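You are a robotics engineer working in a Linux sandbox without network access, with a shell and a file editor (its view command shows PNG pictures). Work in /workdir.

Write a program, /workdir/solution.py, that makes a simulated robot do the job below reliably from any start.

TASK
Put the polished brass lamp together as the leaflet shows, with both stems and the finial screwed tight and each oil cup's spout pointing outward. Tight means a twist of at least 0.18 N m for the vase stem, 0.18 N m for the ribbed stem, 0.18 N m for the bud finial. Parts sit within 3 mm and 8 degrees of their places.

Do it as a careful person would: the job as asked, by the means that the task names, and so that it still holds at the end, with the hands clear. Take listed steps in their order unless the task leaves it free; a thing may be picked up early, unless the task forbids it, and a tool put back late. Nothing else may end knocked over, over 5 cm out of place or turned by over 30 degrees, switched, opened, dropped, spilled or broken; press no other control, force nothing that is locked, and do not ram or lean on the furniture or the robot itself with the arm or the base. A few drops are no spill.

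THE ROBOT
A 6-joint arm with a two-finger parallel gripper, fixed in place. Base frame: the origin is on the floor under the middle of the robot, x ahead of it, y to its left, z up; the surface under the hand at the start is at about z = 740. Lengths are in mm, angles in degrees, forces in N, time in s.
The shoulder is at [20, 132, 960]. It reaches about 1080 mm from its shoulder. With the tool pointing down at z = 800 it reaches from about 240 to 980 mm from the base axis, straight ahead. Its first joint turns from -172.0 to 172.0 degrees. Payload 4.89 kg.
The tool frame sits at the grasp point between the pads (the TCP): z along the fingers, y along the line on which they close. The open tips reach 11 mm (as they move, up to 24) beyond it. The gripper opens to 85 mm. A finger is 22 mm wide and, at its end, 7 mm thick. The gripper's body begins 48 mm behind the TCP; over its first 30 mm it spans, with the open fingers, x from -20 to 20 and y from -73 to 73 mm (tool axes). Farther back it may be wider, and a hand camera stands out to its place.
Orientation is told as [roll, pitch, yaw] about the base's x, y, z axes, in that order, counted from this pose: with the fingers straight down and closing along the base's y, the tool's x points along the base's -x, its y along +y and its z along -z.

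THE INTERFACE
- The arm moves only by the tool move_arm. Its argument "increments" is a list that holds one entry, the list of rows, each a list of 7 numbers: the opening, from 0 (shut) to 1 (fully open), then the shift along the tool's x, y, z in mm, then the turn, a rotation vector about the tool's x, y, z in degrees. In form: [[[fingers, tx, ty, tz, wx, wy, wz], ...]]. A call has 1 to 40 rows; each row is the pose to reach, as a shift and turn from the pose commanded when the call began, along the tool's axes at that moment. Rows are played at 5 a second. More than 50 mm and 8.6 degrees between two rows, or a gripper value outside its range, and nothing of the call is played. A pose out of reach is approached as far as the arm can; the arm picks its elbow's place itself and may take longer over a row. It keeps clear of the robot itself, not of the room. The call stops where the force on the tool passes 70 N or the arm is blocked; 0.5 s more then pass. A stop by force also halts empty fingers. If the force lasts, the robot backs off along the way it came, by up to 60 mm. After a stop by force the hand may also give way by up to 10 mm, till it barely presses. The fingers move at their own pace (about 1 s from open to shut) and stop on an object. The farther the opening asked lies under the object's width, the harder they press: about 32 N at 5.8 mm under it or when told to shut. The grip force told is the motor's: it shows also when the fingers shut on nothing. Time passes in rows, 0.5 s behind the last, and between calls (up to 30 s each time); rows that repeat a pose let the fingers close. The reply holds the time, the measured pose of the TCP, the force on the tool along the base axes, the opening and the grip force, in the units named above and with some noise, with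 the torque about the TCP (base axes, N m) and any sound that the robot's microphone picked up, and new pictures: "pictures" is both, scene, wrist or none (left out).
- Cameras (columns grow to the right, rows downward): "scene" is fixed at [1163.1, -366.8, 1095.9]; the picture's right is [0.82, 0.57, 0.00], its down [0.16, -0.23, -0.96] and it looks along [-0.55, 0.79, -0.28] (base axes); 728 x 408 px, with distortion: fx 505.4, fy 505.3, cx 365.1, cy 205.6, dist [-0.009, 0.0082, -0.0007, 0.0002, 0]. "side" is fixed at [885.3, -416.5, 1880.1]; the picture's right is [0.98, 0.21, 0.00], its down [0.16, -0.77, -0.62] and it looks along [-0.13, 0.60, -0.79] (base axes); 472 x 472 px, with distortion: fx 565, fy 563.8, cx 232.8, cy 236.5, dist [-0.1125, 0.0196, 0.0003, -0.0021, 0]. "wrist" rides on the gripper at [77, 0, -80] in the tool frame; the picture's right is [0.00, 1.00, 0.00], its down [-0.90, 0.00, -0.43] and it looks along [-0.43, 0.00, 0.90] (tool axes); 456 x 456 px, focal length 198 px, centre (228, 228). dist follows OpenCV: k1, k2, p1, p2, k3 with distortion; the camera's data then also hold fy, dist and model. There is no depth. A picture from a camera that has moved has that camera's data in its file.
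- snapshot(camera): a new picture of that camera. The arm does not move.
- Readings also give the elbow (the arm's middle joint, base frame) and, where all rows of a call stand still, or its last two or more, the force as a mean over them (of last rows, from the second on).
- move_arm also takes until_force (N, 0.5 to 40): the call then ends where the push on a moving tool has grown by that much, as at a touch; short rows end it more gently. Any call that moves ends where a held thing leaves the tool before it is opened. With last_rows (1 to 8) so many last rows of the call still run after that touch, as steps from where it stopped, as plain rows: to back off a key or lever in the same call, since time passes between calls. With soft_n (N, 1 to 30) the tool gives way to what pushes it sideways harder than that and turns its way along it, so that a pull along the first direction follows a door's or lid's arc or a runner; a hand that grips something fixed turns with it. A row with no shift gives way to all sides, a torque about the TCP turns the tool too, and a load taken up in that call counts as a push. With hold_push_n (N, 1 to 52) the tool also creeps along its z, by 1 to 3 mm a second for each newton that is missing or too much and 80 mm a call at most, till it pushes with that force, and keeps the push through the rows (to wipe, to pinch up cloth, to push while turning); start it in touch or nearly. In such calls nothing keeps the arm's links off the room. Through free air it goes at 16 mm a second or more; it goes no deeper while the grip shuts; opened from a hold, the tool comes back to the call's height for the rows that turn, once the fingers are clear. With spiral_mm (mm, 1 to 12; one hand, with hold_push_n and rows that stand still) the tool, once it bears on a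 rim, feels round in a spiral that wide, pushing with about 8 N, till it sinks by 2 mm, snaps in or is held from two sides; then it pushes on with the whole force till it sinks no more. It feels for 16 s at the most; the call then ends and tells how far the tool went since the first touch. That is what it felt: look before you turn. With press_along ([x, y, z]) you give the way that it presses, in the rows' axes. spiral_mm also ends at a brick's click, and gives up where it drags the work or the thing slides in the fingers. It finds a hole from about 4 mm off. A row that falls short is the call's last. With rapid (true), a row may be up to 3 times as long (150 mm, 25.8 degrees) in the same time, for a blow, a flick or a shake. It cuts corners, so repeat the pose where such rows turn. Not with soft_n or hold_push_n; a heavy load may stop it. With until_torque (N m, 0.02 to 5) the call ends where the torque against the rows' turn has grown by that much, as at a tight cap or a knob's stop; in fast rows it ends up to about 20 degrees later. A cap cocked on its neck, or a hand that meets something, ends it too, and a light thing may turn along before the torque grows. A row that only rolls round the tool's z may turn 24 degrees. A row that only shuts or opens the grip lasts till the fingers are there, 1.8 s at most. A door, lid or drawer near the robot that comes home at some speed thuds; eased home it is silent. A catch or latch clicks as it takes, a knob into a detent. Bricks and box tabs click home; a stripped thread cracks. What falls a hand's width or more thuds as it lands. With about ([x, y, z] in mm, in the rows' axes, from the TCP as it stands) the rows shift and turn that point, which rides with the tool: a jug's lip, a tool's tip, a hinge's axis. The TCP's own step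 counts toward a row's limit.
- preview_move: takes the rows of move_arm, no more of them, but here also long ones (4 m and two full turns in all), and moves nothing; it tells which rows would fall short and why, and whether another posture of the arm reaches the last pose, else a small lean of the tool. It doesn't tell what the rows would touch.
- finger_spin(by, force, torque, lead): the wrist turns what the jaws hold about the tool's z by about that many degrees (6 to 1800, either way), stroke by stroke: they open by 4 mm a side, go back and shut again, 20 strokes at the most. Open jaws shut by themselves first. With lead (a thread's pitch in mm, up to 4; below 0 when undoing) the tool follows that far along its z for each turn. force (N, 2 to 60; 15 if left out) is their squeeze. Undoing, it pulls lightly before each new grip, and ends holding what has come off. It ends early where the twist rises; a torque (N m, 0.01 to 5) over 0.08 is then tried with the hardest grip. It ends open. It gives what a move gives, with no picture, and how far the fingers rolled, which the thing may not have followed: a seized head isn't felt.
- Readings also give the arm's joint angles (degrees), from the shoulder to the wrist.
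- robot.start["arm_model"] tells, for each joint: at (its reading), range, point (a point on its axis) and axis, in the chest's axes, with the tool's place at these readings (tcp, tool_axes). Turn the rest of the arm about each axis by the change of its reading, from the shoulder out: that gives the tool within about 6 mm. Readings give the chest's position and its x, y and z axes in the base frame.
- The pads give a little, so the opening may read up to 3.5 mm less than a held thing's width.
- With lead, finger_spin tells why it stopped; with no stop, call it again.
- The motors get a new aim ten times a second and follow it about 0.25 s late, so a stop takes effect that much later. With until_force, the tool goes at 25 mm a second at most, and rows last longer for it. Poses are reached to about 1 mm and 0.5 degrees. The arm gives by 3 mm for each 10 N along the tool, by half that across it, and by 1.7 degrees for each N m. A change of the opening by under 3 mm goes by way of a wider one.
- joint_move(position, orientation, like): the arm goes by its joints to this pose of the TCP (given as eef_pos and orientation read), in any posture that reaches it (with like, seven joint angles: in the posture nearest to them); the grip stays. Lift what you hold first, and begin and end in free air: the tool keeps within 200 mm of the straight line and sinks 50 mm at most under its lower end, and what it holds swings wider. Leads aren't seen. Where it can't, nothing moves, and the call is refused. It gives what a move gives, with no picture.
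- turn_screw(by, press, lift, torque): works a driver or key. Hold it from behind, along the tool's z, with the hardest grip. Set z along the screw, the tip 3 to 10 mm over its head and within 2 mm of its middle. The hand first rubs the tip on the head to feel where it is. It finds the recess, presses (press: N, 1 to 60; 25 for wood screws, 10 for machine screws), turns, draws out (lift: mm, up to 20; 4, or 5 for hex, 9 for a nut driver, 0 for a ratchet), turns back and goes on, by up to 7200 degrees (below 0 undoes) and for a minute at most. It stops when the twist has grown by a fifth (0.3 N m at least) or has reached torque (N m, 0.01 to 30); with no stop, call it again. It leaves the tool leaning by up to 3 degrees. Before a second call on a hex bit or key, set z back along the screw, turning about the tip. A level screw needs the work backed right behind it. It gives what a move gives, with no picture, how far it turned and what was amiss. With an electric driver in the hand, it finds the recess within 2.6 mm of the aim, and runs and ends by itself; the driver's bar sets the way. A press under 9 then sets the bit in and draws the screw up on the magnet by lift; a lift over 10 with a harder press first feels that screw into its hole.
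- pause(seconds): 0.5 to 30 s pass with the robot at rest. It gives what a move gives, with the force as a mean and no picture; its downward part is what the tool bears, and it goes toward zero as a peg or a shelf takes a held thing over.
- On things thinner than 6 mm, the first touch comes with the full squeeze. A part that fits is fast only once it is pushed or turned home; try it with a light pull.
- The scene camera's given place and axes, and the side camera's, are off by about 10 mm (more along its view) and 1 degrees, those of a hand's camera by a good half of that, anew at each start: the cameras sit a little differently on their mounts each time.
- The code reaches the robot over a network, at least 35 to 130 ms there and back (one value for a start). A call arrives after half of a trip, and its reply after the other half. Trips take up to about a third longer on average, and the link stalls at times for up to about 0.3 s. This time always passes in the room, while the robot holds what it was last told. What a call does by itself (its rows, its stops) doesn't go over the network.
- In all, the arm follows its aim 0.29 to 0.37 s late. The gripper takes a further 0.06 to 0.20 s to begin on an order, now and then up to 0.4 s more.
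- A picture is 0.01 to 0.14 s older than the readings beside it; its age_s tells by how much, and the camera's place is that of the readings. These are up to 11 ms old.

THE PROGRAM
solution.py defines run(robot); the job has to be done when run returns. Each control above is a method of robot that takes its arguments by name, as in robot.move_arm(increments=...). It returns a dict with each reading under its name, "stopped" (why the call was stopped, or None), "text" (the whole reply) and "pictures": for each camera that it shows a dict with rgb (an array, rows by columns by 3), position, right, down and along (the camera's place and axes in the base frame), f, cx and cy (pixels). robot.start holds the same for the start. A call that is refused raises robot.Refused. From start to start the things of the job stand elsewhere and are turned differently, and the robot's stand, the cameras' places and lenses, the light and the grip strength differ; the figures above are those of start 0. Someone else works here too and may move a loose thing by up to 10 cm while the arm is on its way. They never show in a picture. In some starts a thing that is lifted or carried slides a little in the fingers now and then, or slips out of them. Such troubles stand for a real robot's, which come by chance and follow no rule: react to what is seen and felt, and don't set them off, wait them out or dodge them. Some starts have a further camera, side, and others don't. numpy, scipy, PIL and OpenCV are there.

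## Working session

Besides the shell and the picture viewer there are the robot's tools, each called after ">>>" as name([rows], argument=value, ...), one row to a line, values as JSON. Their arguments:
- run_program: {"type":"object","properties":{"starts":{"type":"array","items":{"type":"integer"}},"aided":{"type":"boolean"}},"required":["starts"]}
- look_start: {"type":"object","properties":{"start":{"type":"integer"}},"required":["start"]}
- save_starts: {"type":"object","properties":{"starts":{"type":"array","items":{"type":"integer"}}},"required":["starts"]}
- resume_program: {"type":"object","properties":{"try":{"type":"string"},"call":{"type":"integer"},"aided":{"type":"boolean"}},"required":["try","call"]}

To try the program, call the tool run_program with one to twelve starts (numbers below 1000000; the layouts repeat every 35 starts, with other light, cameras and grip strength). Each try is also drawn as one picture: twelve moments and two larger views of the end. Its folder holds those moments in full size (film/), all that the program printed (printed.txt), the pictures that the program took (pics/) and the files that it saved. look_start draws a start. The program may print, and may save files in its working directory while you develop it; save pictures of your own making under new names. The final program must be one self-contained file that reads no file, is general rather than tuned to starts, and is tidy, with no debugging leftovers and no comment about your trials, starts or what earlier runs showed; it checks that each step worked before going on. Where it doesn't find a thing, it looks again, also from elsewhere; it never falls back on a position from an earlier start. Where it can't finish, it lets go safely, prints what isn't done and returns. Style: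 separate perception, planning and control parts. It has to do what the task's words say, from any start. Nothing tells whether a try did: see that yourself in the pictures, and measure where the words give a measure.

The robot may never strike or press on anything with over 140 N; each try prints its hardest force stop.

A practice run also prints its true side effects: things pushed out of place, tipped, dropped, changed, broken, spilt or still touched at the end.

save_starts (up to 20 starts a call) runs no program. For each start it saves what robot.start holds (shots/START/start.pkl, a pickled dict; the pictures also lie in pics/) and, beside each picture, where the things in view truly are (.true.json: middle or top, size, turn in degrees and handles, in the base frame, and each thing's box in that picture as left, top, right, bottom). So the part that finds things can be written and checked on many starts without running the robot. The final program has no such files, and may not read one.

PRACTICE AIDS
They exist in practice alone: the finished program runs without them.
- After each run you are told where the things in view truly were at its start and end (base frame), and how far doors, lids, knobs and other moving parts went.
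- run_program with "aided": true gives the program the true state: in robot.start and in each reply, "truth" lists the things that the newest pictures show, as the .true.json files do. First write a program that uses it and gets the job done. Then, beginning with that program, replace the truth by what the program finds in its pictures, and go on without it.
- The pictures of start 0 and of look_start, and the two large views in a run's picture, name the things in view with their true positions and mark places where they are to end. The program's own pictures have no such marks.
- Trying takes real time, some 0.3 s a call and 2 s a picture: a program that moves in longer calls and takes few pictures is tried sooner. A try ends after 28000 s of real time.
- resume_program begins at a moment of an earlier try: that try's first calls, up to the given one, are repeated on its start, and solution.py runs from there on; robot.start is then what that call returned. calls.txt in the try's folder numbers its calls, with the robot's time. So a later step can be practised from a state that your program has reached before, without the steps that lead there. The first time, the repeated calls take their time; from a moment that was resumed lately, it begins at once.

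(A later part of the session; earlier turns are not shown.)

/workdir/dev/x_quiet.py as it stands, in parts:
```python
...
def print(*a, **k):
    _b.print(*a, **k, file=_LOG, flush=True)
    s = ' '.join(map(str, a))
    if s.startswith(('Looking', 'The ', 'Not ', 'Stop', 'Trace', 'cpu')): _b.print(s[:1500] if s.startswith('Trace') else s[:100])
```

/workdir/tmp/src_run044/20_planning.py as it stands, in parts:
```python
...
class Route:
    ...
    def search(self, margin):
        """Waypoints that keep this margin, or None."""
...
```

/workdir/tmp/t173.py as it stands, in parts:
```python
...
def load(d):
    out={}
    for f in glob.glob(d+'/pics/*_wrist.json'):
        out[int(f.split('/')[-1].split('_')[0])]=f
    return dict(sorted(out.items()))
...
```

View /workdir/tmp/ends046.png

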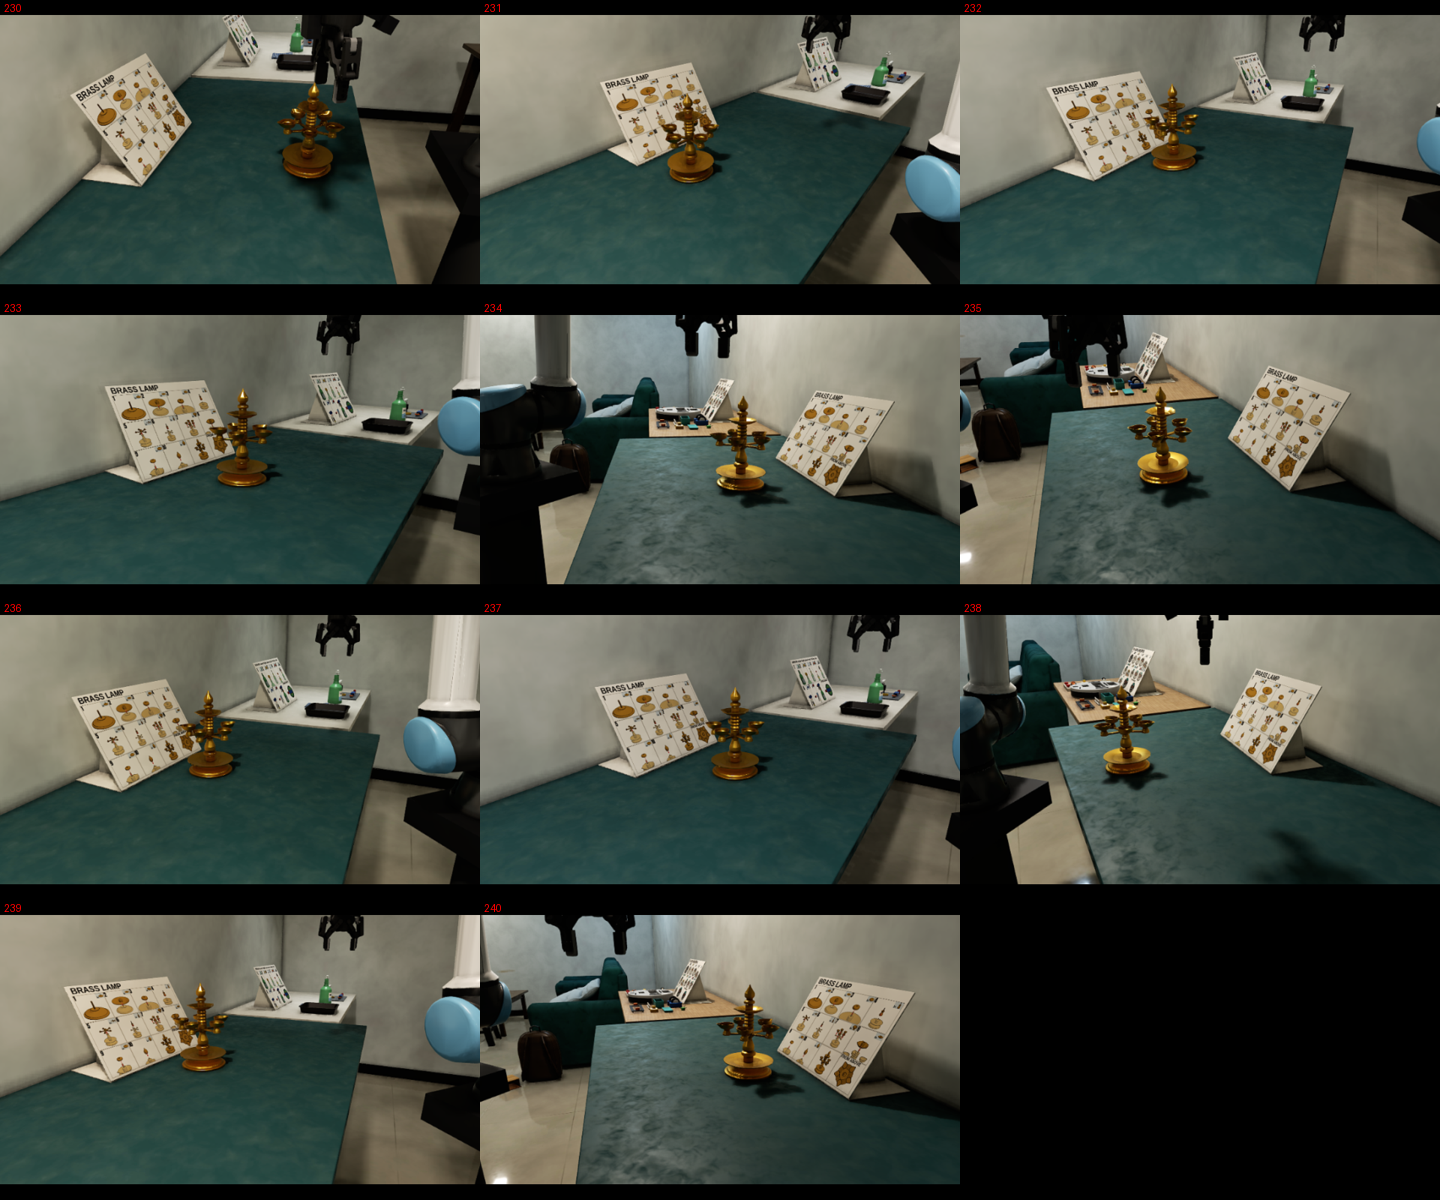

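```bash
cd /workdir && cat dev/x_tight.py; echo ------; cat dev/x_twist.py; echo -----; cat dev/debug.py; echo ------; ls runs/046_start231/pics | tail -60 | tr '\n' ' '; echo; ls runs/046_start231/film; tail -130 runs/046_start231/calls.txt | awk '{printf "%s:%s:%s ", $1,$2,substr($4,1,6)}'; echo; cat $(ls runs/046_start231/pics/*.json | tail -1)
```

```text
import builtins as _b
_LOG = open('log.txt', 'w')
def print(*a, **k):
    _b.print(*a, **k, file=_LOG, flush=True)
    s = ' '.join(map(str, a))
    if s.startswith(('Looking', 'The ', 'Not ', 'Stop', 'Trace', 'cpu')): _b.print(s[:1500] if s.startswith('Trace') else s[:100])
def _yaws(job):
    T = {t['name']: t['yaw'] for t in job.arm.robot.snapshot(camera='scene')['truth']}
    T.update({t['name']: t['yaw'] for t in job.arm.robot.snapshot(camera='wrist')['truth']})
    return np.array([T.get(k, np.nan) for k in ('bud finial', 'ribbed stem', 'vase stem', 'lamp foot', 'lipped bowl', 'five-armed ring')])
_rd = Job.run_down
def _probe(job, part):
    if part.kind is not FINIAL: return _rd(job, part)
    arm = job.arm; y0 = _yaws(job)
    def note(tag):
        d = -wrap(_yaws(job) - y0)
        print(f"TT {tag} over {wrap(d[0]-d[1]):.0f} rib-vase {d[1]-d[2]:.0f} vase-foot {d[2]-d[3]:.0f} foot {d[3]:.0f} bowl-ring {-(d[4]-d[5]):.0f} z {arm.pose.p[2]:.1f} F {arm.reading['gripper_force']}")
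    note('start')
    while job.turned < 2080:
        if job.screw(part, max(min(1800, 2110 - job.turned), 6)): break
    note(f'turned {job.turned}')
    for thr in (0.10, 0.18, 0.26):
        arm.grip(42.0); arm.move(tool_pose(arm.pose.p, -UP, np.array(-100.0))); arm.grip(0.0)
        for call in range(3):
            arm.play([[0, 0, 0, 0, 0, 1.5 * k] for k in range(1, 41)], until_torque=thr)
            if arm.stopped or (call and thr > .1): break
        note(f'slow {thr} stop {bool(arm.stopped)} T {arm.reading["wrist_torque"][2]} roll {roll_of(arm.pose)+100:.0f}')
    arm.grip(42.0)
    twist = _rd(job, part); note(f'run_down {twist}')
    for k in range(8):
        if twist >= 0.5: break
        t = job.screw(part, 300); twist = max(twist, t); note(f'extra {t}')
    return twist
Job.run_down = _probe
------
def _yaw(job, kind):
    T = {t['name']: t['yaw'] for t in job.arm.reading['truth']}
    return T.get(kind.name), T.get('lamp foot'), T.get('five-armed ring'), T.get('lipped bowl')
_spin = Arm.spin
def _probing_spin(arm, angle, torque):
    r = _spin(arm, angle, torque); job = _S['job']; kind = job.lamp[-1].kind
    if r[1]:
        arm.robot.snapshot(camera='wrist'); arm.robot.snapshot(camera='scene')
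        arm.grip(0.0); print('TW after spin', _yaw(job, kind), round(arm.twist(), 3), arm.reading['gripper_force'], arm.width)
        line = []
        for k in range(12):
            arm.roll(-3.0); first = arm.reading['wrist_torque'][2]; line.append((round(arm.twist(), 2), first, _yaw(job, kind)[0]))
        print('TW back', line); line = []
        for k in range(18):
            arm.roll(3.0); first = arm.reading['wrist_torque'][2]; line.append((round(arm.twist(), 2), first, _yaw(job, kind)[0]))
            if line[-1][0] > .3: break
        print('TW forth', line, _yaw(job, kind))
        arm.let_go()
        for k in range(2):
            r2 = _spin(arm, 200, torque); print('TW again', r2, _yaw(job, kind))
    return r
Arm.spin = _probing_spin
-----


# ---------------- dev only ----------------
import pickle as _pk, time as _time, traceback as _tb
np.set_printoptions(precision=2, suppress=True, linewidth=200)
_KINDS = {k.name: k for k in ORDER}
_VIEWS = []
_S = dict(job=None, truth=None)
def _truth_part(t):
    k = _KINDS[t['name']]; c = np.array(t['centre'], float)
    yaw = t['yaw'] + {'oil cup': -90, 'five-armed ring': -90, 'lipped bowl': 54}.get(k.name, 0)
    if k is CUP: c = c - 4.5 * heading(np.array(float(yaw)))
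    if k is RING: c = c - 6.3 * heading(np.array(float(yaw)))
    c[2] = t['foot_top_z'][0]
    return c, yaw, t['tilt']
def _match(part):
    T = [t for t in (_S['truth'] or []) if t['name'] == part.kind.name]
    return min(T, key=lambda t: np.linalg.norm(np.array(t['centre']) - part.middle())) if T else None
def _err(part):
    t = _match(part)
    if not t: return ''
    if t['tilt'] > 15 or part.tipped:
        c = part.pose.apply(np.array([[4.5 * (part.kind is CUP), 0, part.kind.height / 2]]))[0]
        return f"err {c - t['centre']} tilt {part.pose.tilt:.0f} true {t['tilt']}"
    c, yaw, tilt = _truth_part(t)
    return f"err {part.pose.p - c}" + (f" yaw {wrap(part.pose.yaw - yaw, part.kind.period):.1f}" if part.kind.period else '') + (f" tilt {tilt}" if tilt else '')
def _big(part):
    t = _match(part)
    if not t: return False
    if t['tilt'] > 15 or part.tipped: return abs(part.pose.tilt - t['tilt']) > 5
    c, yaw, tilt = _truth_part(t)
    return np.linalg.norm(c - part.pose.p) > 2.5 or abs(tilt - part.pose.tilt) > 2.5
def _held(job): return Part(job.load.kind, job.arm.pose.then(job.load.pose))
def _now(): return _S['job'].arm.reading['t']
_SKIP = ('t:', 'eef', 'orient', 'contact', 'wrist_t', 'width', 'gripper_f', 'joint', 'elbow', 'chest', 'truth')
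def _extra(r): return ' | '.join(l.split(';')[0] for l in r['text'].split('\n') if not l.startswith(_SKIP + ('mean', 'joints allow')))[:300]
def _patch(cls, name, before=None, after=None):
    f = getattr(cls, name) if cls else globals()[name]
    def g(*a, **k):
        if before: before(*a, **k)
        r = f(*a, **k)
        if after: after(r, *a, **k)
        return r
    if cls: setattr(cls, name, g)
    else: globals()[name] = g
def _after_call(r, arm, control, **k):
    rd = arm.reading; job = _S['job']
    if rd.get('truth'): _S['truth'] = rd['truth']
    ex = _extra(rd)
    if control != 'move_arm' or (rd['stopped'] and 'as much as was asked' not in rd['stopped']) or 'heard' in ex or 'reach' in ex or 'spiral_mm' in k:
        print(f"      [{rd['t']}] {control} {rd['eef_pos']} w {rd['width']} F {rd['contact_force']} {ex}")
    if job and job.load and _S.get('trace') and (arm.width < 5 or _big(_held(job))):
        print(f"      [{rd['t']}] held w {rd['width']} z {_held(job).pose.p[2]-TABLE:.1f} {_err(_held(job))}")
_call = Arm.call
def _logged_call(arm, control, **k):
    try: _call(arm, control, **k)
    finally: _after_call(None, arm, control, **k)
Arm.call = _logged_call
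_move = Arm.move
def _logged_move(arm, *w, **k):
    try: _move(arm, *w, **k)
    except Setback as s:
        if 'short' in str(s): print('SHORT', arm.pose.p, [x.p for x in w], arm.reading['text'][:900])
        raise
Arm.move = _logged_move
def _picture(self):
    r = self.robot.snapshot(camera='wrist')
    if r.get('truth'): _S['truth'] = r['truth']
    if hasattr(_S['job'], 'load'): _VIEWS.append(dict(t=_now(), picture=r['pictures']['wrist'], hand=tuple(self.pose), width=self.width, truth=r.get('truth'),
                       stage=[f.name for f in _tb.extract_stack()[-9:-1] if f.name != 'g'], mount=_S['job'].mount,
                       parts=[(p.kind.name, tuple(p.pose)) for p in _S['job'].others()],
                       load=_S['job'].load and (_S['job'].load.kind.name, tuple(_S['job'].load.pose))))
    return r['pictures']['wrist']
Arm.picture = _picture
_patch(Job, '__init__', before=lambda job, robot: _S.update(job=job))
def _show_survey(r, job):
    print(f"[{_now()}] survey done, {len(_VIEWS)} pictures, leaflet {job.table.leaflet.pose.p} {job.table.leaflet.pose.yaw:.0f}")
    for p in job.loose:
        if id(p) not in _S.setdefault('seen', {}): _S['seen'][id(p)] = p; print('    ', p.kind.name, p.pose.p, _err(p))
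_patch(Job, 'survey', after=_show_survey)
_patch(None, 'fit_mount', after=lambda r, *a: print('mount', r.mount, r.support, r.pose.p))
_patch(None, 'fit_outline', after=lambda r, *a, **k: _S.update(fit=r))
def _fit(): f = _S['fit']; return f"support {f.support:.2f}/{f.count}"
_patch(Job, 'locate', after=lambda r, job, part: print(f"[{_now()}] located {part.kind.name} {part.pose.p} {_fit()} {_err(part)}"))
def _lean(R): return np.degrees(np.arcsin(R[2, 0]))
_patch(Job, 'squeeze', after=lambda r, job, part, grasp: print(f"[{_now()}]   grip w {job.arm.width}/{grasp.width:.0f} F {job.arm.reading['gripper_force']} tilt {_lean(grasp.pose.R):.0f}>{_lean(grasp.setting):.0f} gap {grasp.gap:.1f} roll {roll_of(grasp.pose):.0f} hover {_fit()} {_S['fit'].pose.p-part.pose.p}"))
_patch(Job, 'insert', after=lambda r, job: print(f"[{_now()}]   inserted {_held(job).pose.p - r.p} {_err(_held(job))}"))
_patch(Job, 'set_down', after=lambda r, job: print(f"[{_now()}]   set down {job.loose[-1].pose.p} {_err(job.loose[-1])}"))
_patch(Job, 'measure_ring', after=lambda r, job: print(f"[{_now()}]   ring {job.ring.pose.p-job.lamp[0].pose.p} {_fit()} {_err(job.ring)}"))
_patch(Job, 'follow_lamp', after=lambda r, job, v, tol: print(f"[{_now()}]   lamp {r} {_fit()} fit {_S['fit'].pose.p-job.lamp[0].pose.p} {wrap(_S['fit'].pose.yaw-job.lamp[0].pose.yaw):.1f} {_err(job.lamp[0])}"))
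_patch(Job, 'turn_error', after=lambda r, job, p: print(f"[{_now()}]   {p.kind.name} turned {r and round(r,1)} nominal {_err(p)}"))
_run = run
def run(robot):
    t0 = _time.process_time()
    try:
        _dev_setup()
        _run(robot)
    except _Stop:
        pass
    except Exception:
        print(_tb.format_exc())
    print('cpu', round(_time.process_time() - t0), 'sim', _now(), 'setbacks', _S['job'].setbacks)
    _pk.dump(_VIEWS, open('views.pkl', 'wb'))
class _Stop(Exception): pass
def _stop(*a, **k): raise _Stop()
def _dev_setup(): pass
------
420_wrist.json 420_wrist.png 422_wrist.json 422_wrist.png 424_wrist.json 424_wrist.png 426_wrist.json 426_wrist.png 428_wrist.json 428_wrist.png 430_wrist.json 430_wrist.png 432_wrist.json 432_wrist.png 434_wrist.json 434_wrist.png 436_wrist.json 436_wrist.png 438_wrist.json 438_wrist.png 440_wrist.json 440_wrist.png 443_wrist.json 443_wrist.png 445_wrist.json 445_wrist.png 447_wrist.json 447_wrist.png 449_wrist.json 449_wrist.png 451_wrist.json 451_wrist.png 454_wrist.json 454_wrist.png 464_wrist.json 464_wrist.png 466_wrist.json 466_wrist.png 470_wrist.json 470_wrist.png 480_wrist.json 480_wrist.png 483_wrist.json 483_wrist.png 501_wrist.json 501_wrist.png 503_wrist.json 503_wrist.png 505_wrist.json 505_wrist.png 507_wrist.json 507_wrist.png 509_wrist.json 509_wrist.png 511_wrist.json 511_wrist.png 513_wrist.json 513_wrist.png 529_wrist.json 529_wrist.png 
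00_0s.png
01_50s.png
02_79s.png
03_125s.png
04_184s.png
05_237s.png
06_330s.png
07_507s.png
08_756s.png
09_1044s.png
10_1160s.png
11_1451s.png
350:997.1:move_a 351:997.2:snapsh 352:999.5:move_a 353:1004.1:move_a 354:1004.1:snapsh 355:1007.7:move_a 356:1009.0:move_a 357:1010.4:move_a 358:1012.1:move_a 359:1013.8:move_a 360:1021.5:move_a 361:1023.0:move_a 362:1024.3:move_a 363:1026.7:move_a 364:1043.6:move_a 365:1044.9:move_a 366:1046.4:move_a 367:1047.8:move_a 368:1051.1:move_a 369:1052.4:move_a 370:1054.4:move_a 371:1056.9:move_a 372:1057.0:snapsh 373:1059.4:move_a 374:1059.4:snapsh 375:1061.8:move_a 376:1061.8:snapsh 377:1064.2:move_a 378:1064.3:snapsh 379:1069.9:move_a 380:1069.9:snapsh 381:1072.3:move_a 382:1072.4:snapsh 383:1074.8:move_a 384:1074.8:snapsh 385:1077.2:move_a 386:1077.3:snapsh 387:1084.1:move_a 388:1084.1:snapsh 389:1090.9:move_a 390:1090.9:snapsh 391:1095.8:move_a 392:1095.8:snapsh 393:1099.4:move_a 394:1099.5:snapsh 395:1104.2:move_a 396:1104.3:snapsh 397:1109.3:move_a 398:1109.3:snapsh 399:1115.0:move_a 400:1115.0:snapsh 401:1120.5:move_a 402:1120.5:snapsh 403:1123.3:move_a 404:1127.8:move_a 405:1127.8:snapsh 406:1130.6:move_a 407:1132.5:move_a 408:1134.2:move_a 409:1136.1:move_a 410:1140.0:move_a 411:1141.8:move_a 412:1143.5:move_a 413:1145.2:move_a 414:1147.1:move_a 415:1147.2:snapsh 416:1151.7:move_a 417:1151.7:snapsh 418:1154.5:move_a 419:1159.6:move_a 420:1159.6:snapsh 421:1162.4:move_a 422:1164.1:move_a 423:1165.8:move_a 424:1171.0:move_a 425:1174.4:move_a 426:1176.2:move_a 427:1177.9:move_a 428:1181.3:move_a 429:1183.2:move_a 430:1183.2:snapsh 431:1185.6:move_a 432:1187.4:move_a 433:1187.4:snapsh 434:1191.0:move_a 435:1192.7:move_a 436:1194.4:move_a 437:1202.0:move_a 438:1203.5:move_a 439:1204.8:move_a 440:1207.1:move_a 441:1212.3:move_a 442:1278.9:finger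 443:1345.3:finger 444:1384.8:finger 445:1386.1:move_a 446:1388.0:move_a 447:1389.6:move_a 448:1391.5:move_a 449:1391.6:snapsh 450:1395.9:move_a 451:1396.0:snapsh 452:1398.5:move_a 453:1398.6:snapsh 454:1400.6:move_a 455:1400.6:snapsh 456:1403.6:move_a 457:1403.7:snapsh 458:1407.7:move_a 459:1407.7:snapsh 460:1413.3:move_a 461:1413.3:snapsh 462:1415.9:move_a 463:1420.3:move_a 464:1422.6:move_a 465:1424.0:move_a 466:1425.3:move_a 467:1426.6:move_a 468:1427.9:move_a 469:1429.2:move_a 470:1430.6:move_a 471:1432.5:move_a 472:1434.6:move_a 473:1436.5:move_a 474:1438.3:move_a 475:1442.3:move_a 476:1444.3:move_a 477:1444.3:snapsh 478:1446.1:move_a 479:1450.6:move_a 
{"position": [526.7, 685.4, 1042.1], "right": [0.6254, 0.7803, 0.0002], "down": [0.7056, -0.5656, 0.4268], "along": [0.3331, -0.2668, -0.9044], "f": 198.5, "cx": 228.0, "cy": 228.0, "age_s": 0.016}
```

```bash
cd /workdir && sed -n 1,125p src/10_perception.py; grep -n "^def \|^class " src/10_perception.py
```

```text
# ======================================================================================
# Perception
# ======================================================================================

def disc(radius):
    return cv2.getStructuringElement(cv2.MORPH_ELLIPSE, (2 * radius + 1, 2 * radius + 1))


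def grown(mask, radius):
    return cv2.dilate(mask.astype(np.uint8), disc(radius)) > 0


def sample(image, pixels):
    pixels = pixels.astype(np.float32)
    return cv2.remap(image, pixels[..., 0], pixels[..., 1], cv2.INTER_LINEAR,
                     borderMode=cv2.BORDER_REPLICATE)


class View:
    """A picture of the hand camera. mount corrects the camera's stated place and axes."""

    def __init__(self, picture, hand, opening, mount):
        self.hand, self.opening = hand, opening
        left, _, right = np.linalg.svd(np.array([picture[k] for k in ("right", "down", "along")]).T)
        self.stated = Pose(np.array(picture["position"], float), left @ right)
        self.focal = picture["f"]
        self.centre = np.array([picture["cx"], picture["cy"]]) - 0.5
        self.image = picture["rgb"].astype(np.float32)
        self.size = np.array(self.image.shape[1::-1])
        red, green, blue = np.moveaxis(cv2.GaussianBlur(self.image, (0, 0), 0.6), -1, 0)
        self.yellow = (red + green - 2 * blue) / (red + green + 2 * blue + 16)
        self.golden = np.clip((self.yellow - 0.12) / 0.3, 0, 1)
        self.brass = np.maximum(self.golden, np.clip((red - 190) / 40, 0, 1))
        self.cloth = ((green - red) / (green + red + 20) > 0.06) & (self.yellow < 0.12)
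        self.set_mount(mount)

    def set_mount(self, mount):
        self.camera = self.stated.then(Pose(mount[:3], rotation(mount[3:])))
        hand = self.silhouette([self.hand.apply(piece) for piece in hand_pieces(self.opening)])
        self.blind = grown(hand, 3 if mount.any() else 16)

    def allow_for(self, leaflet):
        """Paper can be as bright as a glint on brass, so against it only the hue counts."""
        self.brass = np.where(self.silhouette([leaflet.corners(10)]), self.golden, self.brass)

    def depth(self, points):
        return (points - self.camera.p) @ self.camera.R[:, 2]

    def project(self, points):
        local = (points - self.camera.p) @ self.camera.R
        return local[..., :2] / np.maximum(local[..., 2:], 5.0) * self.focal + self.centre

    def on_level(self, pixels, z):
        """Where the rays through these pixels meet the level z (far away if they don't)."""
        rays = np.concatenate([(pixels - self.centre) / self.focal,
                               np.ones_like(pixels[..., :1])], -1) @ self.camera.R.T
        return self.camera.p + rays * (z - self.camera.p[2]) / np.minimum(rays[..., 2:], -1e-2)

    def lookup(self, mask, pixels, border=0):
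        """The mask's values at these pixels, False outside the picture."""
        inside = ((pixels > border) & (pixels < self.size - 1 - border)).all(-1)
        index = np.where(inside[..., None], np.round(pixels), 0).astype(int)
        return inside & mask[index[..., 1], index[..., 0]]

    def scale(self, point):
        """Millimetres per pixel at that point."""
        return max(self.depth(point), 5.0) / self.focal

    def slant(self, point):
        """The angle from the vertical under which that point is seen."""
        return np.degrees(np.arccos(unit(self.camera.p - point)[2]))

    def silhouette(self, pieces, zoom=1):
        mask = np.zeros(self.size[::-1] * zoom, np.uint8)
        for piece in pieces:
            hull = cv2.convexHull(np.clip(self.project(piece), -4e3, 4e3).astype(np.float32))
            cv2.fillConvexPoly(mask, np.round(hull * zoom * 16).astype(np.int32), 1, shift=4)
        return mask > 0

    def cover(self, parts, margin):
        """The pixels that these parts take up."""
        return grown(self.silhouette([piece for part in parts if self.depth(part.pose.p) > 20
                                      for piece in part.pieces()]), margin)

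    def outline(self, pieces):
        """Points on the rim of the pieces' silhouette, and its outward normals in the picture."""
        points, normals = [], []
        for piece in pieces:
            pixels = self.project(piece)
            start = cv2.convexHull(pixels.astype(np.float32), returnPoints=False)[:, 0]
            end = np.roll(start, -1)
            side = pixels[end] - pixels[start]
            length = np.hypot(*side.T) + 1e-9
            run = np.r_[0, np.cumsum(length)]
            marks = np.arange(0.75, min(run[-1], 3000), 1.5)
            k = np.searchsorted(run, marks) - 1
            share = ((marks - run[k]) / length[k])[:, None]
            points.append(piece[start[k]] * (1 - share) + piece[end[k]] * share)
            normals.append(np.c_[side[k, 1], -side[k, 0]] / length[k, None])
        points, normals = np.concatenate(points), np.concatenate(normals)
        beyond = np.round((self.project(points) + 0.55 * normals) * 3).astype(int)
        inside = ((beyond >= 0) & (beyond < self.size * 3)).all(1)
        inside[inside] = ~self.silhouette(pieces, 3)[beyond[inside, 1], beyond[inside, 0]]
        return points[inside], normals[inside]

    def edge_offsets(self, pixels, normals, reach):
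        """How far along each normal brass ends, in pixels, and whether such an edge was found."""
        steps = np.arange(-reach - 3, reach + 3.01, 0.25)
        probes = pixels[:, None] + normals[:, None] * steps[:, None]
        rows = np.arange(len(pixels))[:, None]
        total = np.cumsum(sample(self.brass, probes), 1)
        drop = (2 * total[:, 12:-12] - total[:, :-24] - total[:, 24:]) / 12
        coarse = np.argmax(drop - 0.1 * np.abs(steps[12:-12]) / reach, 1)[:, None]
        colours = sample(self.image, probes)
        slope = np.pad(np.linalg.norm(colours[:, 4:] - colours[:, :-4], axis=2), ((0, 0), (2, 2)))
        near = np.arange(-7, 6)
        peak = np.argmax(slope[rows, coarse + 12 + near] * np.exp(-((near + 1) / 6.8) ** 2), 1)
        around = coarse + 12 + near[peak][:, None] + np.arange(-4, 5)
        weight = slope[rows, around]
        weight = np.maximum(weight - 0.5 * weight.max(1, keepdims=True), 0) + 1e-9
        return (weight * steps[around]).sum(1) / weight.sum(1), drop[rows, coarse][:, 0] > 0.45


def edge_terms(view, pieces, hidden, pivot, reach):
    """Offsets between the model's outline and the picture's edges, and their gradients.
5:def disc(radius):
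9:def grown(mask, radius):
13:def sample(image, pixels):
19:class View:
124:def edge_terms(view, pieces, hidden, pivot, reach):
146:class Fit(NamedTuple):
153:def freedom_of(part):
163:def fit_outline(part, views, others=(), reaches=(10, 5, 3, 2, 2), mount=None):
201:def fit_any_turn(part, views, others, reaches):
210:class TableMap:
272:class Blob(NamedTuple):
280:def centroid(mask):
285:def halves(mask):
294:def find_blobs(view, table, known, margin=5, split=False):
311:def overlap(first, second):
315:def centred_on(part, blob):
326:def attitudes(kind, tilt):
335:def match_blob(kind, blob, tilt=0):
349:def agreement(part, views, others=()):
364:def guess_parts(view, table, wanted, known, fallen=True, split=False):
373:def choose_parts(guesses, views, wanted, known):
387:def fit_mount(place, views):
```

```bash
cd /workdir && cat > tmp/v231.py <<'EOF'
import glob,json,cv2,numpy as np,sys
d='runs/046_start231'
snaps=[l.split()[:2] for l in open(d+'/calls.txt') if 'snapshot' in l]
fs=sorted(glob.glob(d+'/pics/*_wrist.png'))[-len(snaps):]
c=np.array([490.5,621,939.]); tiles=[]
g=(np.arange(300)-150)*0.7
X,Y=np.meshgrid(g,-g); P=np.stack([X,Y,0*X],-1)+c
for f,(n,t) in zip(fs,snaps):
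    if float(t)<880: continue
    J=json.load(open(f[:-3]+'json')); R=np.array([J[k] for k in('right','down','along')]).T
    L=(P-J['position'])@R
    if L[150,150,2]<20: continue
    uv=(L[...,:2]/L[...,2:]*J['f']+227.5).astype(np.float32)
    if not (60<uv[150,150]).all() or not (uv[150,150]<400).all() or np.linalg.norm(L[150,150])>300: continue
    im=cv2.remap(cv2.imread(f),uv[...,0],uv[...,1],cv2.INTER_CUBIC); im=(255*(im/255)**.7).astype(np.uint8)
    for k in range(5):
        a=np.radians(-59-90+72*k); p=lambda r:(int(150+r/0.7*np.cos(a)),int(150-r/0.7*np.sin(a)))
        cv2.line(im,p(47),p(60),(255,255,0),1)
    cv2.putText(im,f'{n} {t}s',(3,14),0,.5,(0,0,255),1); tiles.append(im)
print(len(tiles)); tiles=tiles[-20:]
while len(tiles)%5: tiles.append(0*tiles[0])
cv2.imwrite('tmp/a.png',np.vstack([np.hstack(tiles[i:i+5]) for i in range(0,len(tiles),5)]))
EOF
python tmp/v231.py
```

```text
10
```

View /workdir/tmp/a.png

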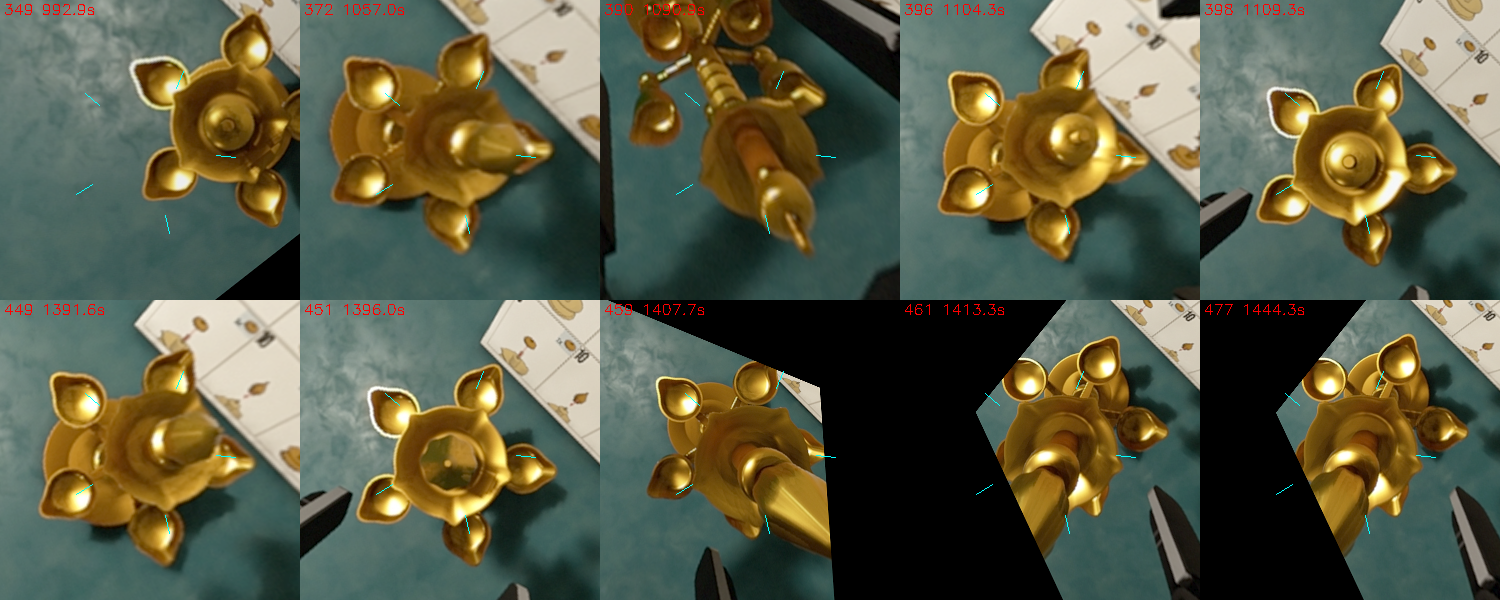

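```bash
cd /workdir && python - <<'EOF'
from PIL import Image, ImageDraw
import glob,json,numpy as np
d='runs/046_start231'
ims=[Image.open(f'{d}/film/{n}.png').convert('RGB') for n in ('08_756s','09_1044s','10_1160s')]
print(ims[0].size)
snaps=[l.split()[:2] for l in open(d+'/calls.txt') if 'snapshot' in l]
fs=sorted(glob.glob(d+'/pics/*_wrist.png'))[-len(snaps):]
w=[]
for f,(n,t) in zip(fs,snaps):
    if 990<float(t)<1060 or n in('402','405'):
        print(n,t,json.load(open(f[:-3]+'json'))['position']); im=Image.open(f).convert('RGB'); ImageDraw.Draw(im).text((4,4),f'{n} {t}',fill='red'); w.append(im)
W,H=ims[0].size
M=Image.new('RGB',(1500,420+300))
for k,i in enumerate(ims): M.paste(i.crop((int(W*.28),0,int(W*.28)+int(H*.7*500/420),int(H*.7))).resize((500,420),Image.LANCZOS),(500*k,0))
for k,i in enumerate([w[j] for j in (1,2,3,5,6)]): M.paste(i.resize((300,300)),(300*k,420))
M.save('tmp/a.png')
EOF
cat runs/046_start231/printed.txt; sed -n 355,372p runs/046_start231/calls.txt
```

```text
(640, 400)
349 992.9 [552.6, 646.0, 1145.9]
351 997.2 [685.7, 132.0, 891.0]
354 1004.1 [599.8, 127.3, 902.3]
372 1057.0 [382.1, 642.7, 1188.8]
374 1059.4 [141.9, 713.7, 1189.4]
402 1120.5 [104.4, 299.5, 868.0]
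405 1127.8 [111.1, 286.3, 900.5]
Looking again: something has been moved near the oil cup
The vase stem is screwed down to 0.50 N m.
The ribbed stem is screwed down to 0.50 N m.
Looking again: the bud finial did not come to its seat
Looking again: the part has slipped in the fingers, or out of them
The bud finial is screwed down to 0.44 N m.
The lamp is together.
355 1007.7 s move_arm
356 1009.0 s move_arm
357 1010.4 s move_arm
358 1012.1 s move_arm
359 1013.8 s move_arm
360 1021.5 s move_arm
361 1023.0 s move_arm
362 1024.3 s move_arm
363 1026.7 s move_arm
364 1043.6 s move_arm
365 1044.9 s move_arm
366 1046.4 s move_arm
367 1047.8 s move_arm
368 1051.1 s move_arm
369 1052.4 s move_arm
370 1054.4 s move_arm
371 1056.9 s move_arm
372 1057.0 s snapshot
```

View /workdir/tmp/a.png

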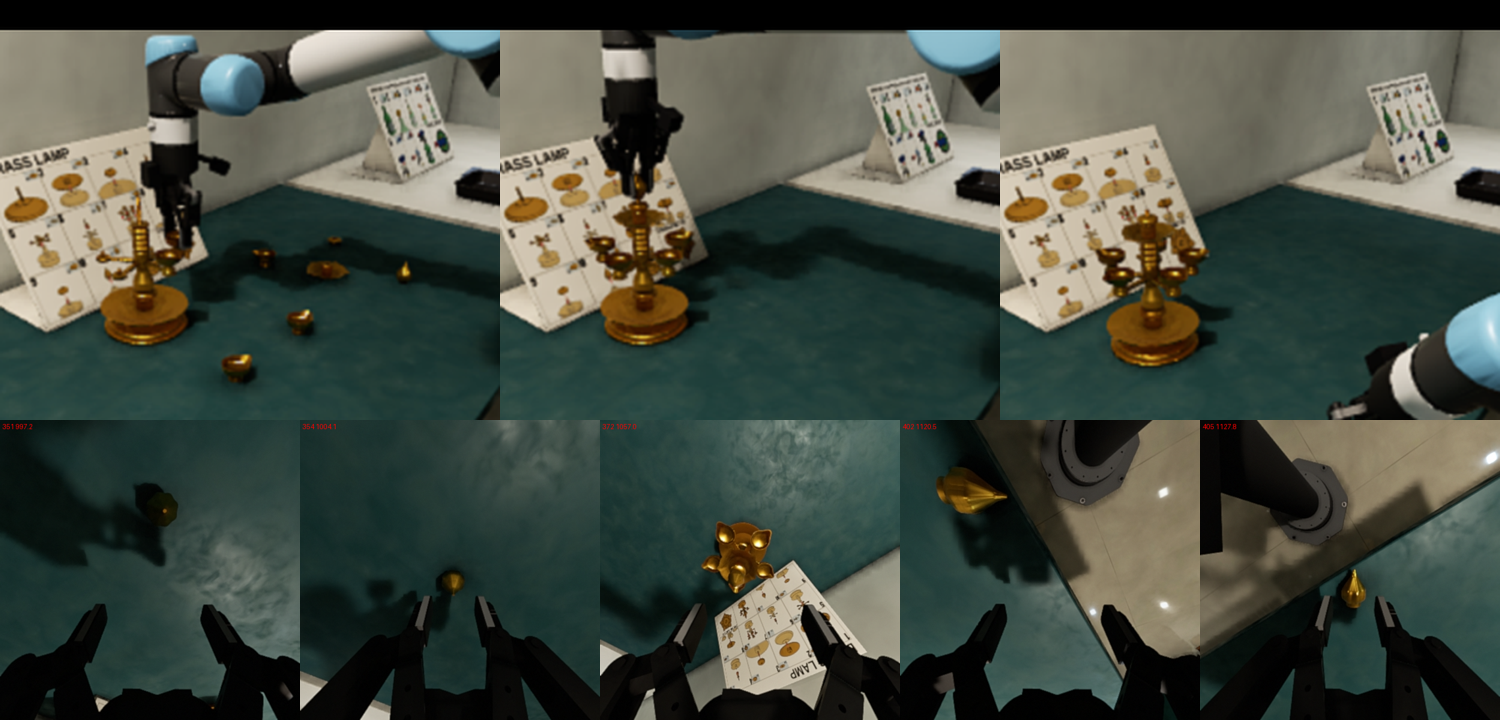

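```bash
cd /workdir && grep -l "finial did not come to its seat" runs/*/printed.txt runs/*/log.txt 2>/dev/null | while read f; do echo "== $f: $(grep -h "^Looking\|^The \|^Not" $f | grep -A2 'finial did not come to its seat' | cut -c1-70 | tr '\n' '|')"; done; echo; grep -h "did not come to its seat" runs/0[2-4]*/printed.txt | sort | uniq -c; cat dev/x_quiet.py; cat dev/x_slide.py | head -30
```

```text
== runs/033_start1/printed.txt: Looking again: the bud finial did not come to its seat|Looking again: the part has slipped in the fingers, or out of them|Looking again: the part has slipped in the fingers, or out of them|
== runs/033_start11/printed.txt: Looking again: the bud finial did not come to its seat|The bud finial is screwed down to 0.40 N m.|The lamp is together.|
== runs/033_start16/printed.txt: Looking again: the bud finial did not come to its seat|The bud finial is screwed down to 0.47 N m.|Looking again: the hand met something on its way to the oil cup|
== runs/033_start25/printed.txt: Looking again: the bud finial did not come to its seat|The bud finial is screwed down to 0.42 N m.|The lamp is together.|
== runs/033_start3/printed.txt: Looking again: the bud finial did not come to its seat|The bud finial is screwed down to 0.50 N m.|The lamp is together.|
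== runs/033_start4/printed.txt: Looking again: the bud finial did not come to its seat|The bud finial is screwed down to 0.50 N m.|The lamp is together.|
== runs/037_start153/printed.txt: Looking again: the bud finial did not come to its seat|The bud finial is screwed down to 0.50 N m.|The lamp is together.|
== runs/039_start162/printed.txt: Looking again: the bud finial did not come to its seat|The bud finial is screwed down to 0.48 N m.|The lamp is together.|
== runs/046_start231/printed.txt: Looking again: the bud finial did not come to its seat|Looking again: the part has slipped in the fingers, or out of them|The bud finial is screwed down to 0.44 N m.|
== runs/033_start1/log.txt: Looking again: the bud finial did not come to its seat|Looking again: the part has slipped in the fingers, or out of them|Looking again: the part has slipped in the fingers, or out of them|
== runs/033_start11/log.txt: Looking again: the bud finial did not come to its seat|The bud finial is screwed down to 0.40 N m.|The lamp is together.|
== runs/033_start16/log.txt: Looking again: the bud finial did not come to its seat|The bud finial is screwed down to 0.47 N m.|Looking again: the hand met something on its way to the oil cup|
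== runs/033_start25/log.txt: Looking again: the bud finial did not come to its seat|The bud finial is screwed down to 0.42 N m.|The lamp is together.|
== runs/033_start3/log.txt: Looking again: the bud finial did not come to its seat|The bud finial is screwed down to 0.50 N m.|The lamp is together.|
== runs/033_start4/log.txt: Looking again: the bud finial did not come to its seat|The bud finial is screwed down to 0.50 N m.|The lamp is together.|

      9 Looking again: the bud finial did not come to its seat
      2 Looking again: the drip plate did not come to its seat
      2 Looking again: the lipped bowl did not come to its seat
      2 Looking again: the oil cup did not come to its seat
     11 Looking again: the ribbed stem did not come to its seat
      1 Looking again: the small bead did not come to its seat
      5 Looking again: the vase stem did not come to its seat
import builtins as _b
_LOG = open('log.txt', 'w')
def print(*a, **k):
    _b.print(*a, **k, file=_LOG, flush=True)
    s = ' '.join(map(str, a))
    if s.startswith(('Looking', 'The ', 'Not ', 'Stop', 'Trace', 'cpu')): _b.print(s[:1500] if s.startswith('Trace') else s[:100])

# the first pick of these kinds holds the part as if it had slid down in the fingers
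_RNG = {}
_pick = Job.pick
def _slid_pick(job, part, grasp):
    rng = _RNG.setdefault('r', np.random.default_rng(int(abs(job.lamp[0].pose.p[0]))))
    k = part.kind
    top = {VASE: 6.5, RIBBED: 11, CUP: 9.5, FINIAL: 9}.get(k)
    if top is None or k in _RNG or _tb.extract_stack()[-2].name != 'add_to_lamp':
        return _pick(job, part, grasp)
    _RNG[k] = s = rng.uniform(0.35, 1) * top
    dx = rng.uniform(-2.5, 2.5)
    print(f'Looking TEST slide {k.name} {s:.1f} {dx:.1f}')
    g = grasp._replace(pose=grasp.pose.raised(s).shifted(grasp.pose.R[:, 0] * dx), approach=grasp.approach - UP * s)
    sq = Job.squeeze
    Job.squeeze = lambda job, part, grasp: job.arm.grip(0.0)
    try: _pick(job, part, g)
    finally: Job.squeeze = sq
    job.load.pose = grasp.pose.inverse().then(part.pose); job.grasp = grasp
Job.pick = _slid_pick
def _dev_setup():
    global MOST_SETBACKS
    MOST_SETBACKS = 8
    _S['trace'] = True
```

```bash
cd /workdir && for s in 1 16; do echo "=== $s"; grep -A22 "TEST slide bud finial" runs/033_start$s/log.txt | cut -c1-230; done
```

```text
=== 1
Looking TEST slide bud finial 8.3 -1.4
      [1342.8] held w 28.2 z 242.7 err [-0.1   0.2   8.72]
      IN [1342.8] bud finial [] off [ 0.5  -0.1  20.72] err [-0.1   0.2   8.72] F [-0.4, -0.3, -1.4] T [0.02, 0.02, -0.01] w 28.2 None
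      [1344.2] held w 28.2 z 238.4 err [0.16 0.17 9.42]
      IN [1344.2] bud finial ['until_force'] off [-0.24 -0.13 16.42] err [0.16 0.17 9.42] F [-0.2, -0.7, -2.0] T [0.05, -0.02, 0.02] w 28.2 stopped in row 3: the force on the tool changed by as much as was asked; the commanded pos
      [1346.4] held w 28.2 z 238.3 err [0.2  0.2  9.32]
      IN [1346.4] bud finial ['hold_push_n'] off [-0.2  -0.1  16.32] err [0.2  0.2  9.32] F [-1.9, -0.8, 4.9] T [-0.05, 0.01, 0.04] w 28.2 None
Looking again: the bud finial did not come to its seat
      [1349.1] held w 15.7 z 246.8 err [ 0.09  0.08 17.8 ]
Looking again: the part has slipped in the fingers, or out of them
      [1350.4] held w 15.7 z 246.8 err [ 0.09  0.08 17.8 ]
      [1353.7] move_arm [496.9, 516.3, 974.0] w 0.1 F [0.3, -0.2, -0.1] stopped in row 9: the held thing left the tool
      [1353.7] held w 0.1 z 197.7 err [-73.76 -38.69 -31.3 ]
Looking again: the part has slipped in the fingers, or out of them
      [1355.0] held w 0.1 z 197.5 err [-73.86 -37.99 -31.5 ]
[1378.6]   lamp True support 0.90/380 fit [ 0.26 -0.31  0.  ] -0.9 err [0.4 1.3 0. ]
[1395.9]   lamp True support 0.87/543 fit [-0.67 -1.28  0.  ] -0.7 err [0.4 0.3 0. ]
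[1397.9]   ring [ -1.06  -0.51 119.  ] support 0.25/341 err [-0.82 -0.24 -0.  ] yaw -0.1
[1397.9] survey done, 120 pictures, leaflet [710.05 697.68 740.  ] 46
      [1482.9] finger_spin [571.3, 555.4, 996.4] w 44.2 F [-0.4, -0.8, -0.2] fingers rolled: 1050.0 | strokes: 7
      [1544.5] finger_spin [571.3, 555.8, 994.8] w 44.2 F [0.5, -0.1, 0.1] fingers rolled: 900.0 | strokes: 6
      [1581.5] finger_spin [570.9, 555.4, 994.7] w 43.4 F [-0.3, -0.4, 1.1] fingers rolled: 189.0 | strokes: 4 | stopped: it turns too hard, or the strokes slip, at about 0.31 N m
      [1601.8] finger_spin [570.6, 555.0, 994.8] w 43.7 F [0.8, 1.0, 0.5] fingers rolled: 200.0 | strokes: 3
=== 16
Looking TEST slide bud finial 4.9 1.6
      [2263.5] held w 28.7 z 246.9 err [-1.28 -0.76  4.92]
      IN [2263.5] bud finial [] off [-0.18  0.84 24.92] err [-1.28 -0.76  4.92] F [-0.6, -0.7, -0.5] T [-0.02, -0.05, -0.01] w 28.7 None
      [2265.3] held w 28.7 z 235.7 err [-1.65 -0.7   4.72] tilt 1
      IN [2265.3] bud finial ['until_force'] off [ 0.45  1.9  13.72] err [-1.65 -0.7   4.72] tilt 1 F [0.4, 0.2, -0.5] T [-0.01, 0.05, 0.0] w 28.7 stopped in row 5: the force on the tool changed by as much as was asked; the comman
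      [2267.7] held w 28.7 z 235.6 err [-1.61 -0.67  4.62] tilt 1
      IN [2267.7] bud finial ['hold_push_n'] off [ 0.49  1.93 13.62] err [-1.61 -0.67  4.62] tilt 1 F [-0.1, -0.7, 6.0] T [-0.02, 0.02, 0.0] w 28.7 None
Looking again: the bud finial did not come to its seat
[2283.0]   set down [325.13 575.32 740.  ] err [-1.87 -0.68  0.  ]
[2313.8]   lamp True support 0.63/366 fit [-0.22  0.97  0.  ] 0.1 err [-0.1  0.4  0. ]
[2320.8]   lamp True support 0.77/578 fit [-0.46  0.45  0.  ] 0.1 err [-0.1  0.4  0. ]
[2322.7]   ring [ -0.46   1.28 119.  ] support 0.10/505 err [ 0.9   0.88 -0.  ] yaw 0.1
[2322.7] survey done, 246 pictures, leaflet [647.1  612.35 740.  ] 46
     bud finial [325.13 575.32 740.  ] err [-1.87 -0.68  0.  ]
[2326.6] located bud finial [326.25 576.26 740.  ] support 0.96/245 err [-0.75  0.26  0.  ]
[2345.3]   grip w 28.7/28 F 29.0 tilt 0>0 gap 33.4 roll -7 hover support 0.87/165 [-0.01  0.82  0.  ]
      IN [2353.8] bud finial [] off [-0.2  -1.04 25.1 ] err [0.7  0.36 0.1 ] F [-0.1, 1.1, -2.1] T [0.05, 0.04, 0.0] w 28.7 None
      IN [2355.5] bud finial ['until_force'] off [-0.3  -0.04 12.  ] err [ 0.6  -0.64  0.  ] F [-0.3, -0.3, -0.4] T [-0.02, -0.01, 0.05] w 28.7 None
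      IN [2357.9] bud finial ['hold_push_n'] off [-0.2   0.16  7.4 ] err [-0.3   0.56  0.4 ] F [-0.2, -2.9, 6.2] T [-0.01, 0.04, 0.02] w 28.7 None
      [2364.3] move_arm [523.7, 574.2, 998.0] w 28.4 F [0.3, -1.9, 0.7] the tool went since the first touch: [0.0, -0.2, -0.2] | stopped in row 7: it sank and bears again, or is held from two sides
      IN [2364.3] bud finial ['hold_push_n', 'spiral_mm'] off [-0.24  0.14  7.2 ] err [-0.34  0.54  0.2 ] F [0.3, -1.9, 0.7] T [0.03, -0.02, -0.03] w 28.4 stopped in row 7: it sank and bears again, or is held from two sides; the c
[2364.3]   inserted [-0.24  0.14  7.2 ] err [-0.34  0.54  0.2 ]
      [2428.8] finger_spin [523.6, 574.6, 994.4] w 43.5 F [0.1, -0.9, -0.7] fingers rolled: 1060.0 | strokes: 7
```

```bash
cd /workdir && python - <<'EOF'
import re,glob,collections,numpy as np
W=collections.defaultdict(list)
for f in glob.glob('runs/033_*/log.txt'):
    for l in open(f):
        m=re.search(r"IN \[[\d.]+\] ([a-z\- ]+) \[\] off \[\s*\S+\s+\S+\s+(\S+)\s*\].* F \[(\S+), (\S+), (\S+)\]",l)
        if m and float(m[2])>20: W[m[1]].append(float(m[5]))
for k,v in W.items(): print(k,len(v),round(np.mean(v),1),round(np.std(v),1),min(v))
for f in sorted(glob.glob('runs/033_*/log.txt')):
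    L=open(f).read().split('\n')
    for i,l in enumerate(L):
        if 'stem did not come' in l:
            prev=[x for x in L[:i] if ' IN ' in x][-1]
            m=re.search(r"off \[(.*?)\] err \[(.*?)\]",prev); z=float(m[1].split()[2])-float(m[2].split()[2])
            print(f[5:17],l[15:32],f'true height over seat {z:.1f}','|',[x.strip()[:75] for x in L[i+1:i+8] if 'held' not in x][:2])
EOF
cat dev/x_insert.py; grep -m2 -h "mean" runs/00[1-6]*/printed.txt | cut -c1-200 | head -3
```

```text
drip plate 29 -4.3 0.5 -5.8
large bead 23 -1.7 0.4 -2.5
vase stem 10 -2.5 0.6 -3.7
five-armed ring 29 -2.9 0.9 -4.4
ribbed stem 12 -2.4 0.6 -3.2
oil cup 38 -0.6 0.4 -1.7
lipped bowl 28 -1.7 0.5 -2.5
small bead 22 -0.6 0.5 -1.4
bud finial 11 -1.3 0.5 -2.1
033_start1/l the vase stem did true height over seat 5.0 | ['[351.9]   set down [351.72 474.55 740.  ] err [-0.28 -0.45  0.  ]', '[377.6]   lamp True support 1.00/226 fit [0.42 1.25 0.  ] 0.0 err [-0.26  0']
033_start1/l the ribbed stem d true height over seat 5.0 | ['[723.7]   set down [449.39 749.39 740.  ] err [0.39 1.39 0.  ]', '[745.1]   lamp True support 0.94/340 fit [0.12 1.96 0.  ] -0.7 err [-0.4 -0']
033_start11/ the ribbed stem d true height over seat 5.0 | ['[642.5]   set down [349.7 475.  740. ] err [-0.3  1.   0. ]', '[666.0]   lamp True support 0.91/345 fit [ 1.97 -0.04  0.  ] -1.0 err [ 0.1']
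033_start16/ the vase stem did true height over seat 10.0 | ['[226.6]   set down [301.08 575.2  740.  ] err [ 0.08 -1.8   0.  ]', '[251.1]   lamp True support 0.98/207 fit [0.53 0.71 0.  ] 0.0 err [-0.38  0']
033_start16/ the ribbed stem d true height over seat 5.0 | ['[582.0]   set down [301.23 599.62 740.  ] err [-0.77  0.62  0.  ]', '[606.0]   lamp True support 0.89/269 fit [-0.2   0.92  0.  ] -0.1 err [-0.6']
033_start25/ the vase stem did true height over seat 9.0 | ['[447.2]   set down [351.7  325.55 740.  ] err [-0.3  -0.45  0.  ]', '[471.2]   lamp True support 0.82/154 fit [-0.04  0.16  0.  ] 0.0 err [ 1.83']
033_start25/ the ribbed stem d true height over seat 5.0 | ['[749.9]   set down [425.58 700.66 740.  ] err [-0.42 -0.34  0.  ]', '[772.5]   lamp True support 0.91/309 fit [ 0.38 -0.25  0.  ] -0.3 err [ 0.2']
033_start3/l the vase stem did true height over seat 10.0 | ['[274.3]   set down [424.74 550.12 740.  ] err [0.74 4.12 0.  ]', '[295.7]   lamp True support 0.93/241 fit [-0.25 -0.8   0.  ] 0.0 err [0.83 ']
033_start3/l the ribbed stem d true height over seat 5.0 | ['[551.3]   set down [424.57 575.58 740.  ] err [0.57 0.58 0.  ]', '[571.7]   lamp True support 0.93/294 fit [0.72 0.05 0.  ] 0.4 err [0.6 0.  ']
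033_start4/l the ribbed stem d true height over seat 5.0 | ['[695.9]   set down [501.24 548.62 740.  ] err [-0.76 -0.38  0.  ]', '[720.9]   lamp True support 0.96/276 fit [ 0.17 -0.82  0.  ] 0.1 err [-0.7 ']

def _dev_setup():
    global MOST_SETBACKS
    MOST_SETBACKS = 3
    _S['trace'] = True
_ins = Job.insert
def _insert(job):
    _S['in'] = True
    try: return _ins(job)
    finally: _S['in'] = False
Job.insert = _insert
_ac = _after_call
def _after_call(r, arm, control, **k):
    _ac(r, arm, control, **k)
    job = _S['job']; rd = arm.reading
    if _S.get('in') and job.load:
        print(f"      IN [{rd['t']}] {job.load.kind.name} {[x for x in k if x != 'increments']} off {_held(job).pose.p - job.lamp[0].pose.p - UP*job.load.kind.seat} {_err(_held(job))} F {rd['contact_force']} T {rd['wrist_torque']} w {rd['width']} {rd['stopped']}")
mean force: [0.21, 0.66, 0.28]
dict_keys(['stopped', 'text', 't', 'eef_pos', 'orientation', 'contact_force', 'mean force', 'wrist_torque', 'width', 'gripper_force', 'joint angles', 'elbow', "joints allow a turn about the tool's z o
mean force: [-0.48, 0.01, -0.02]
```

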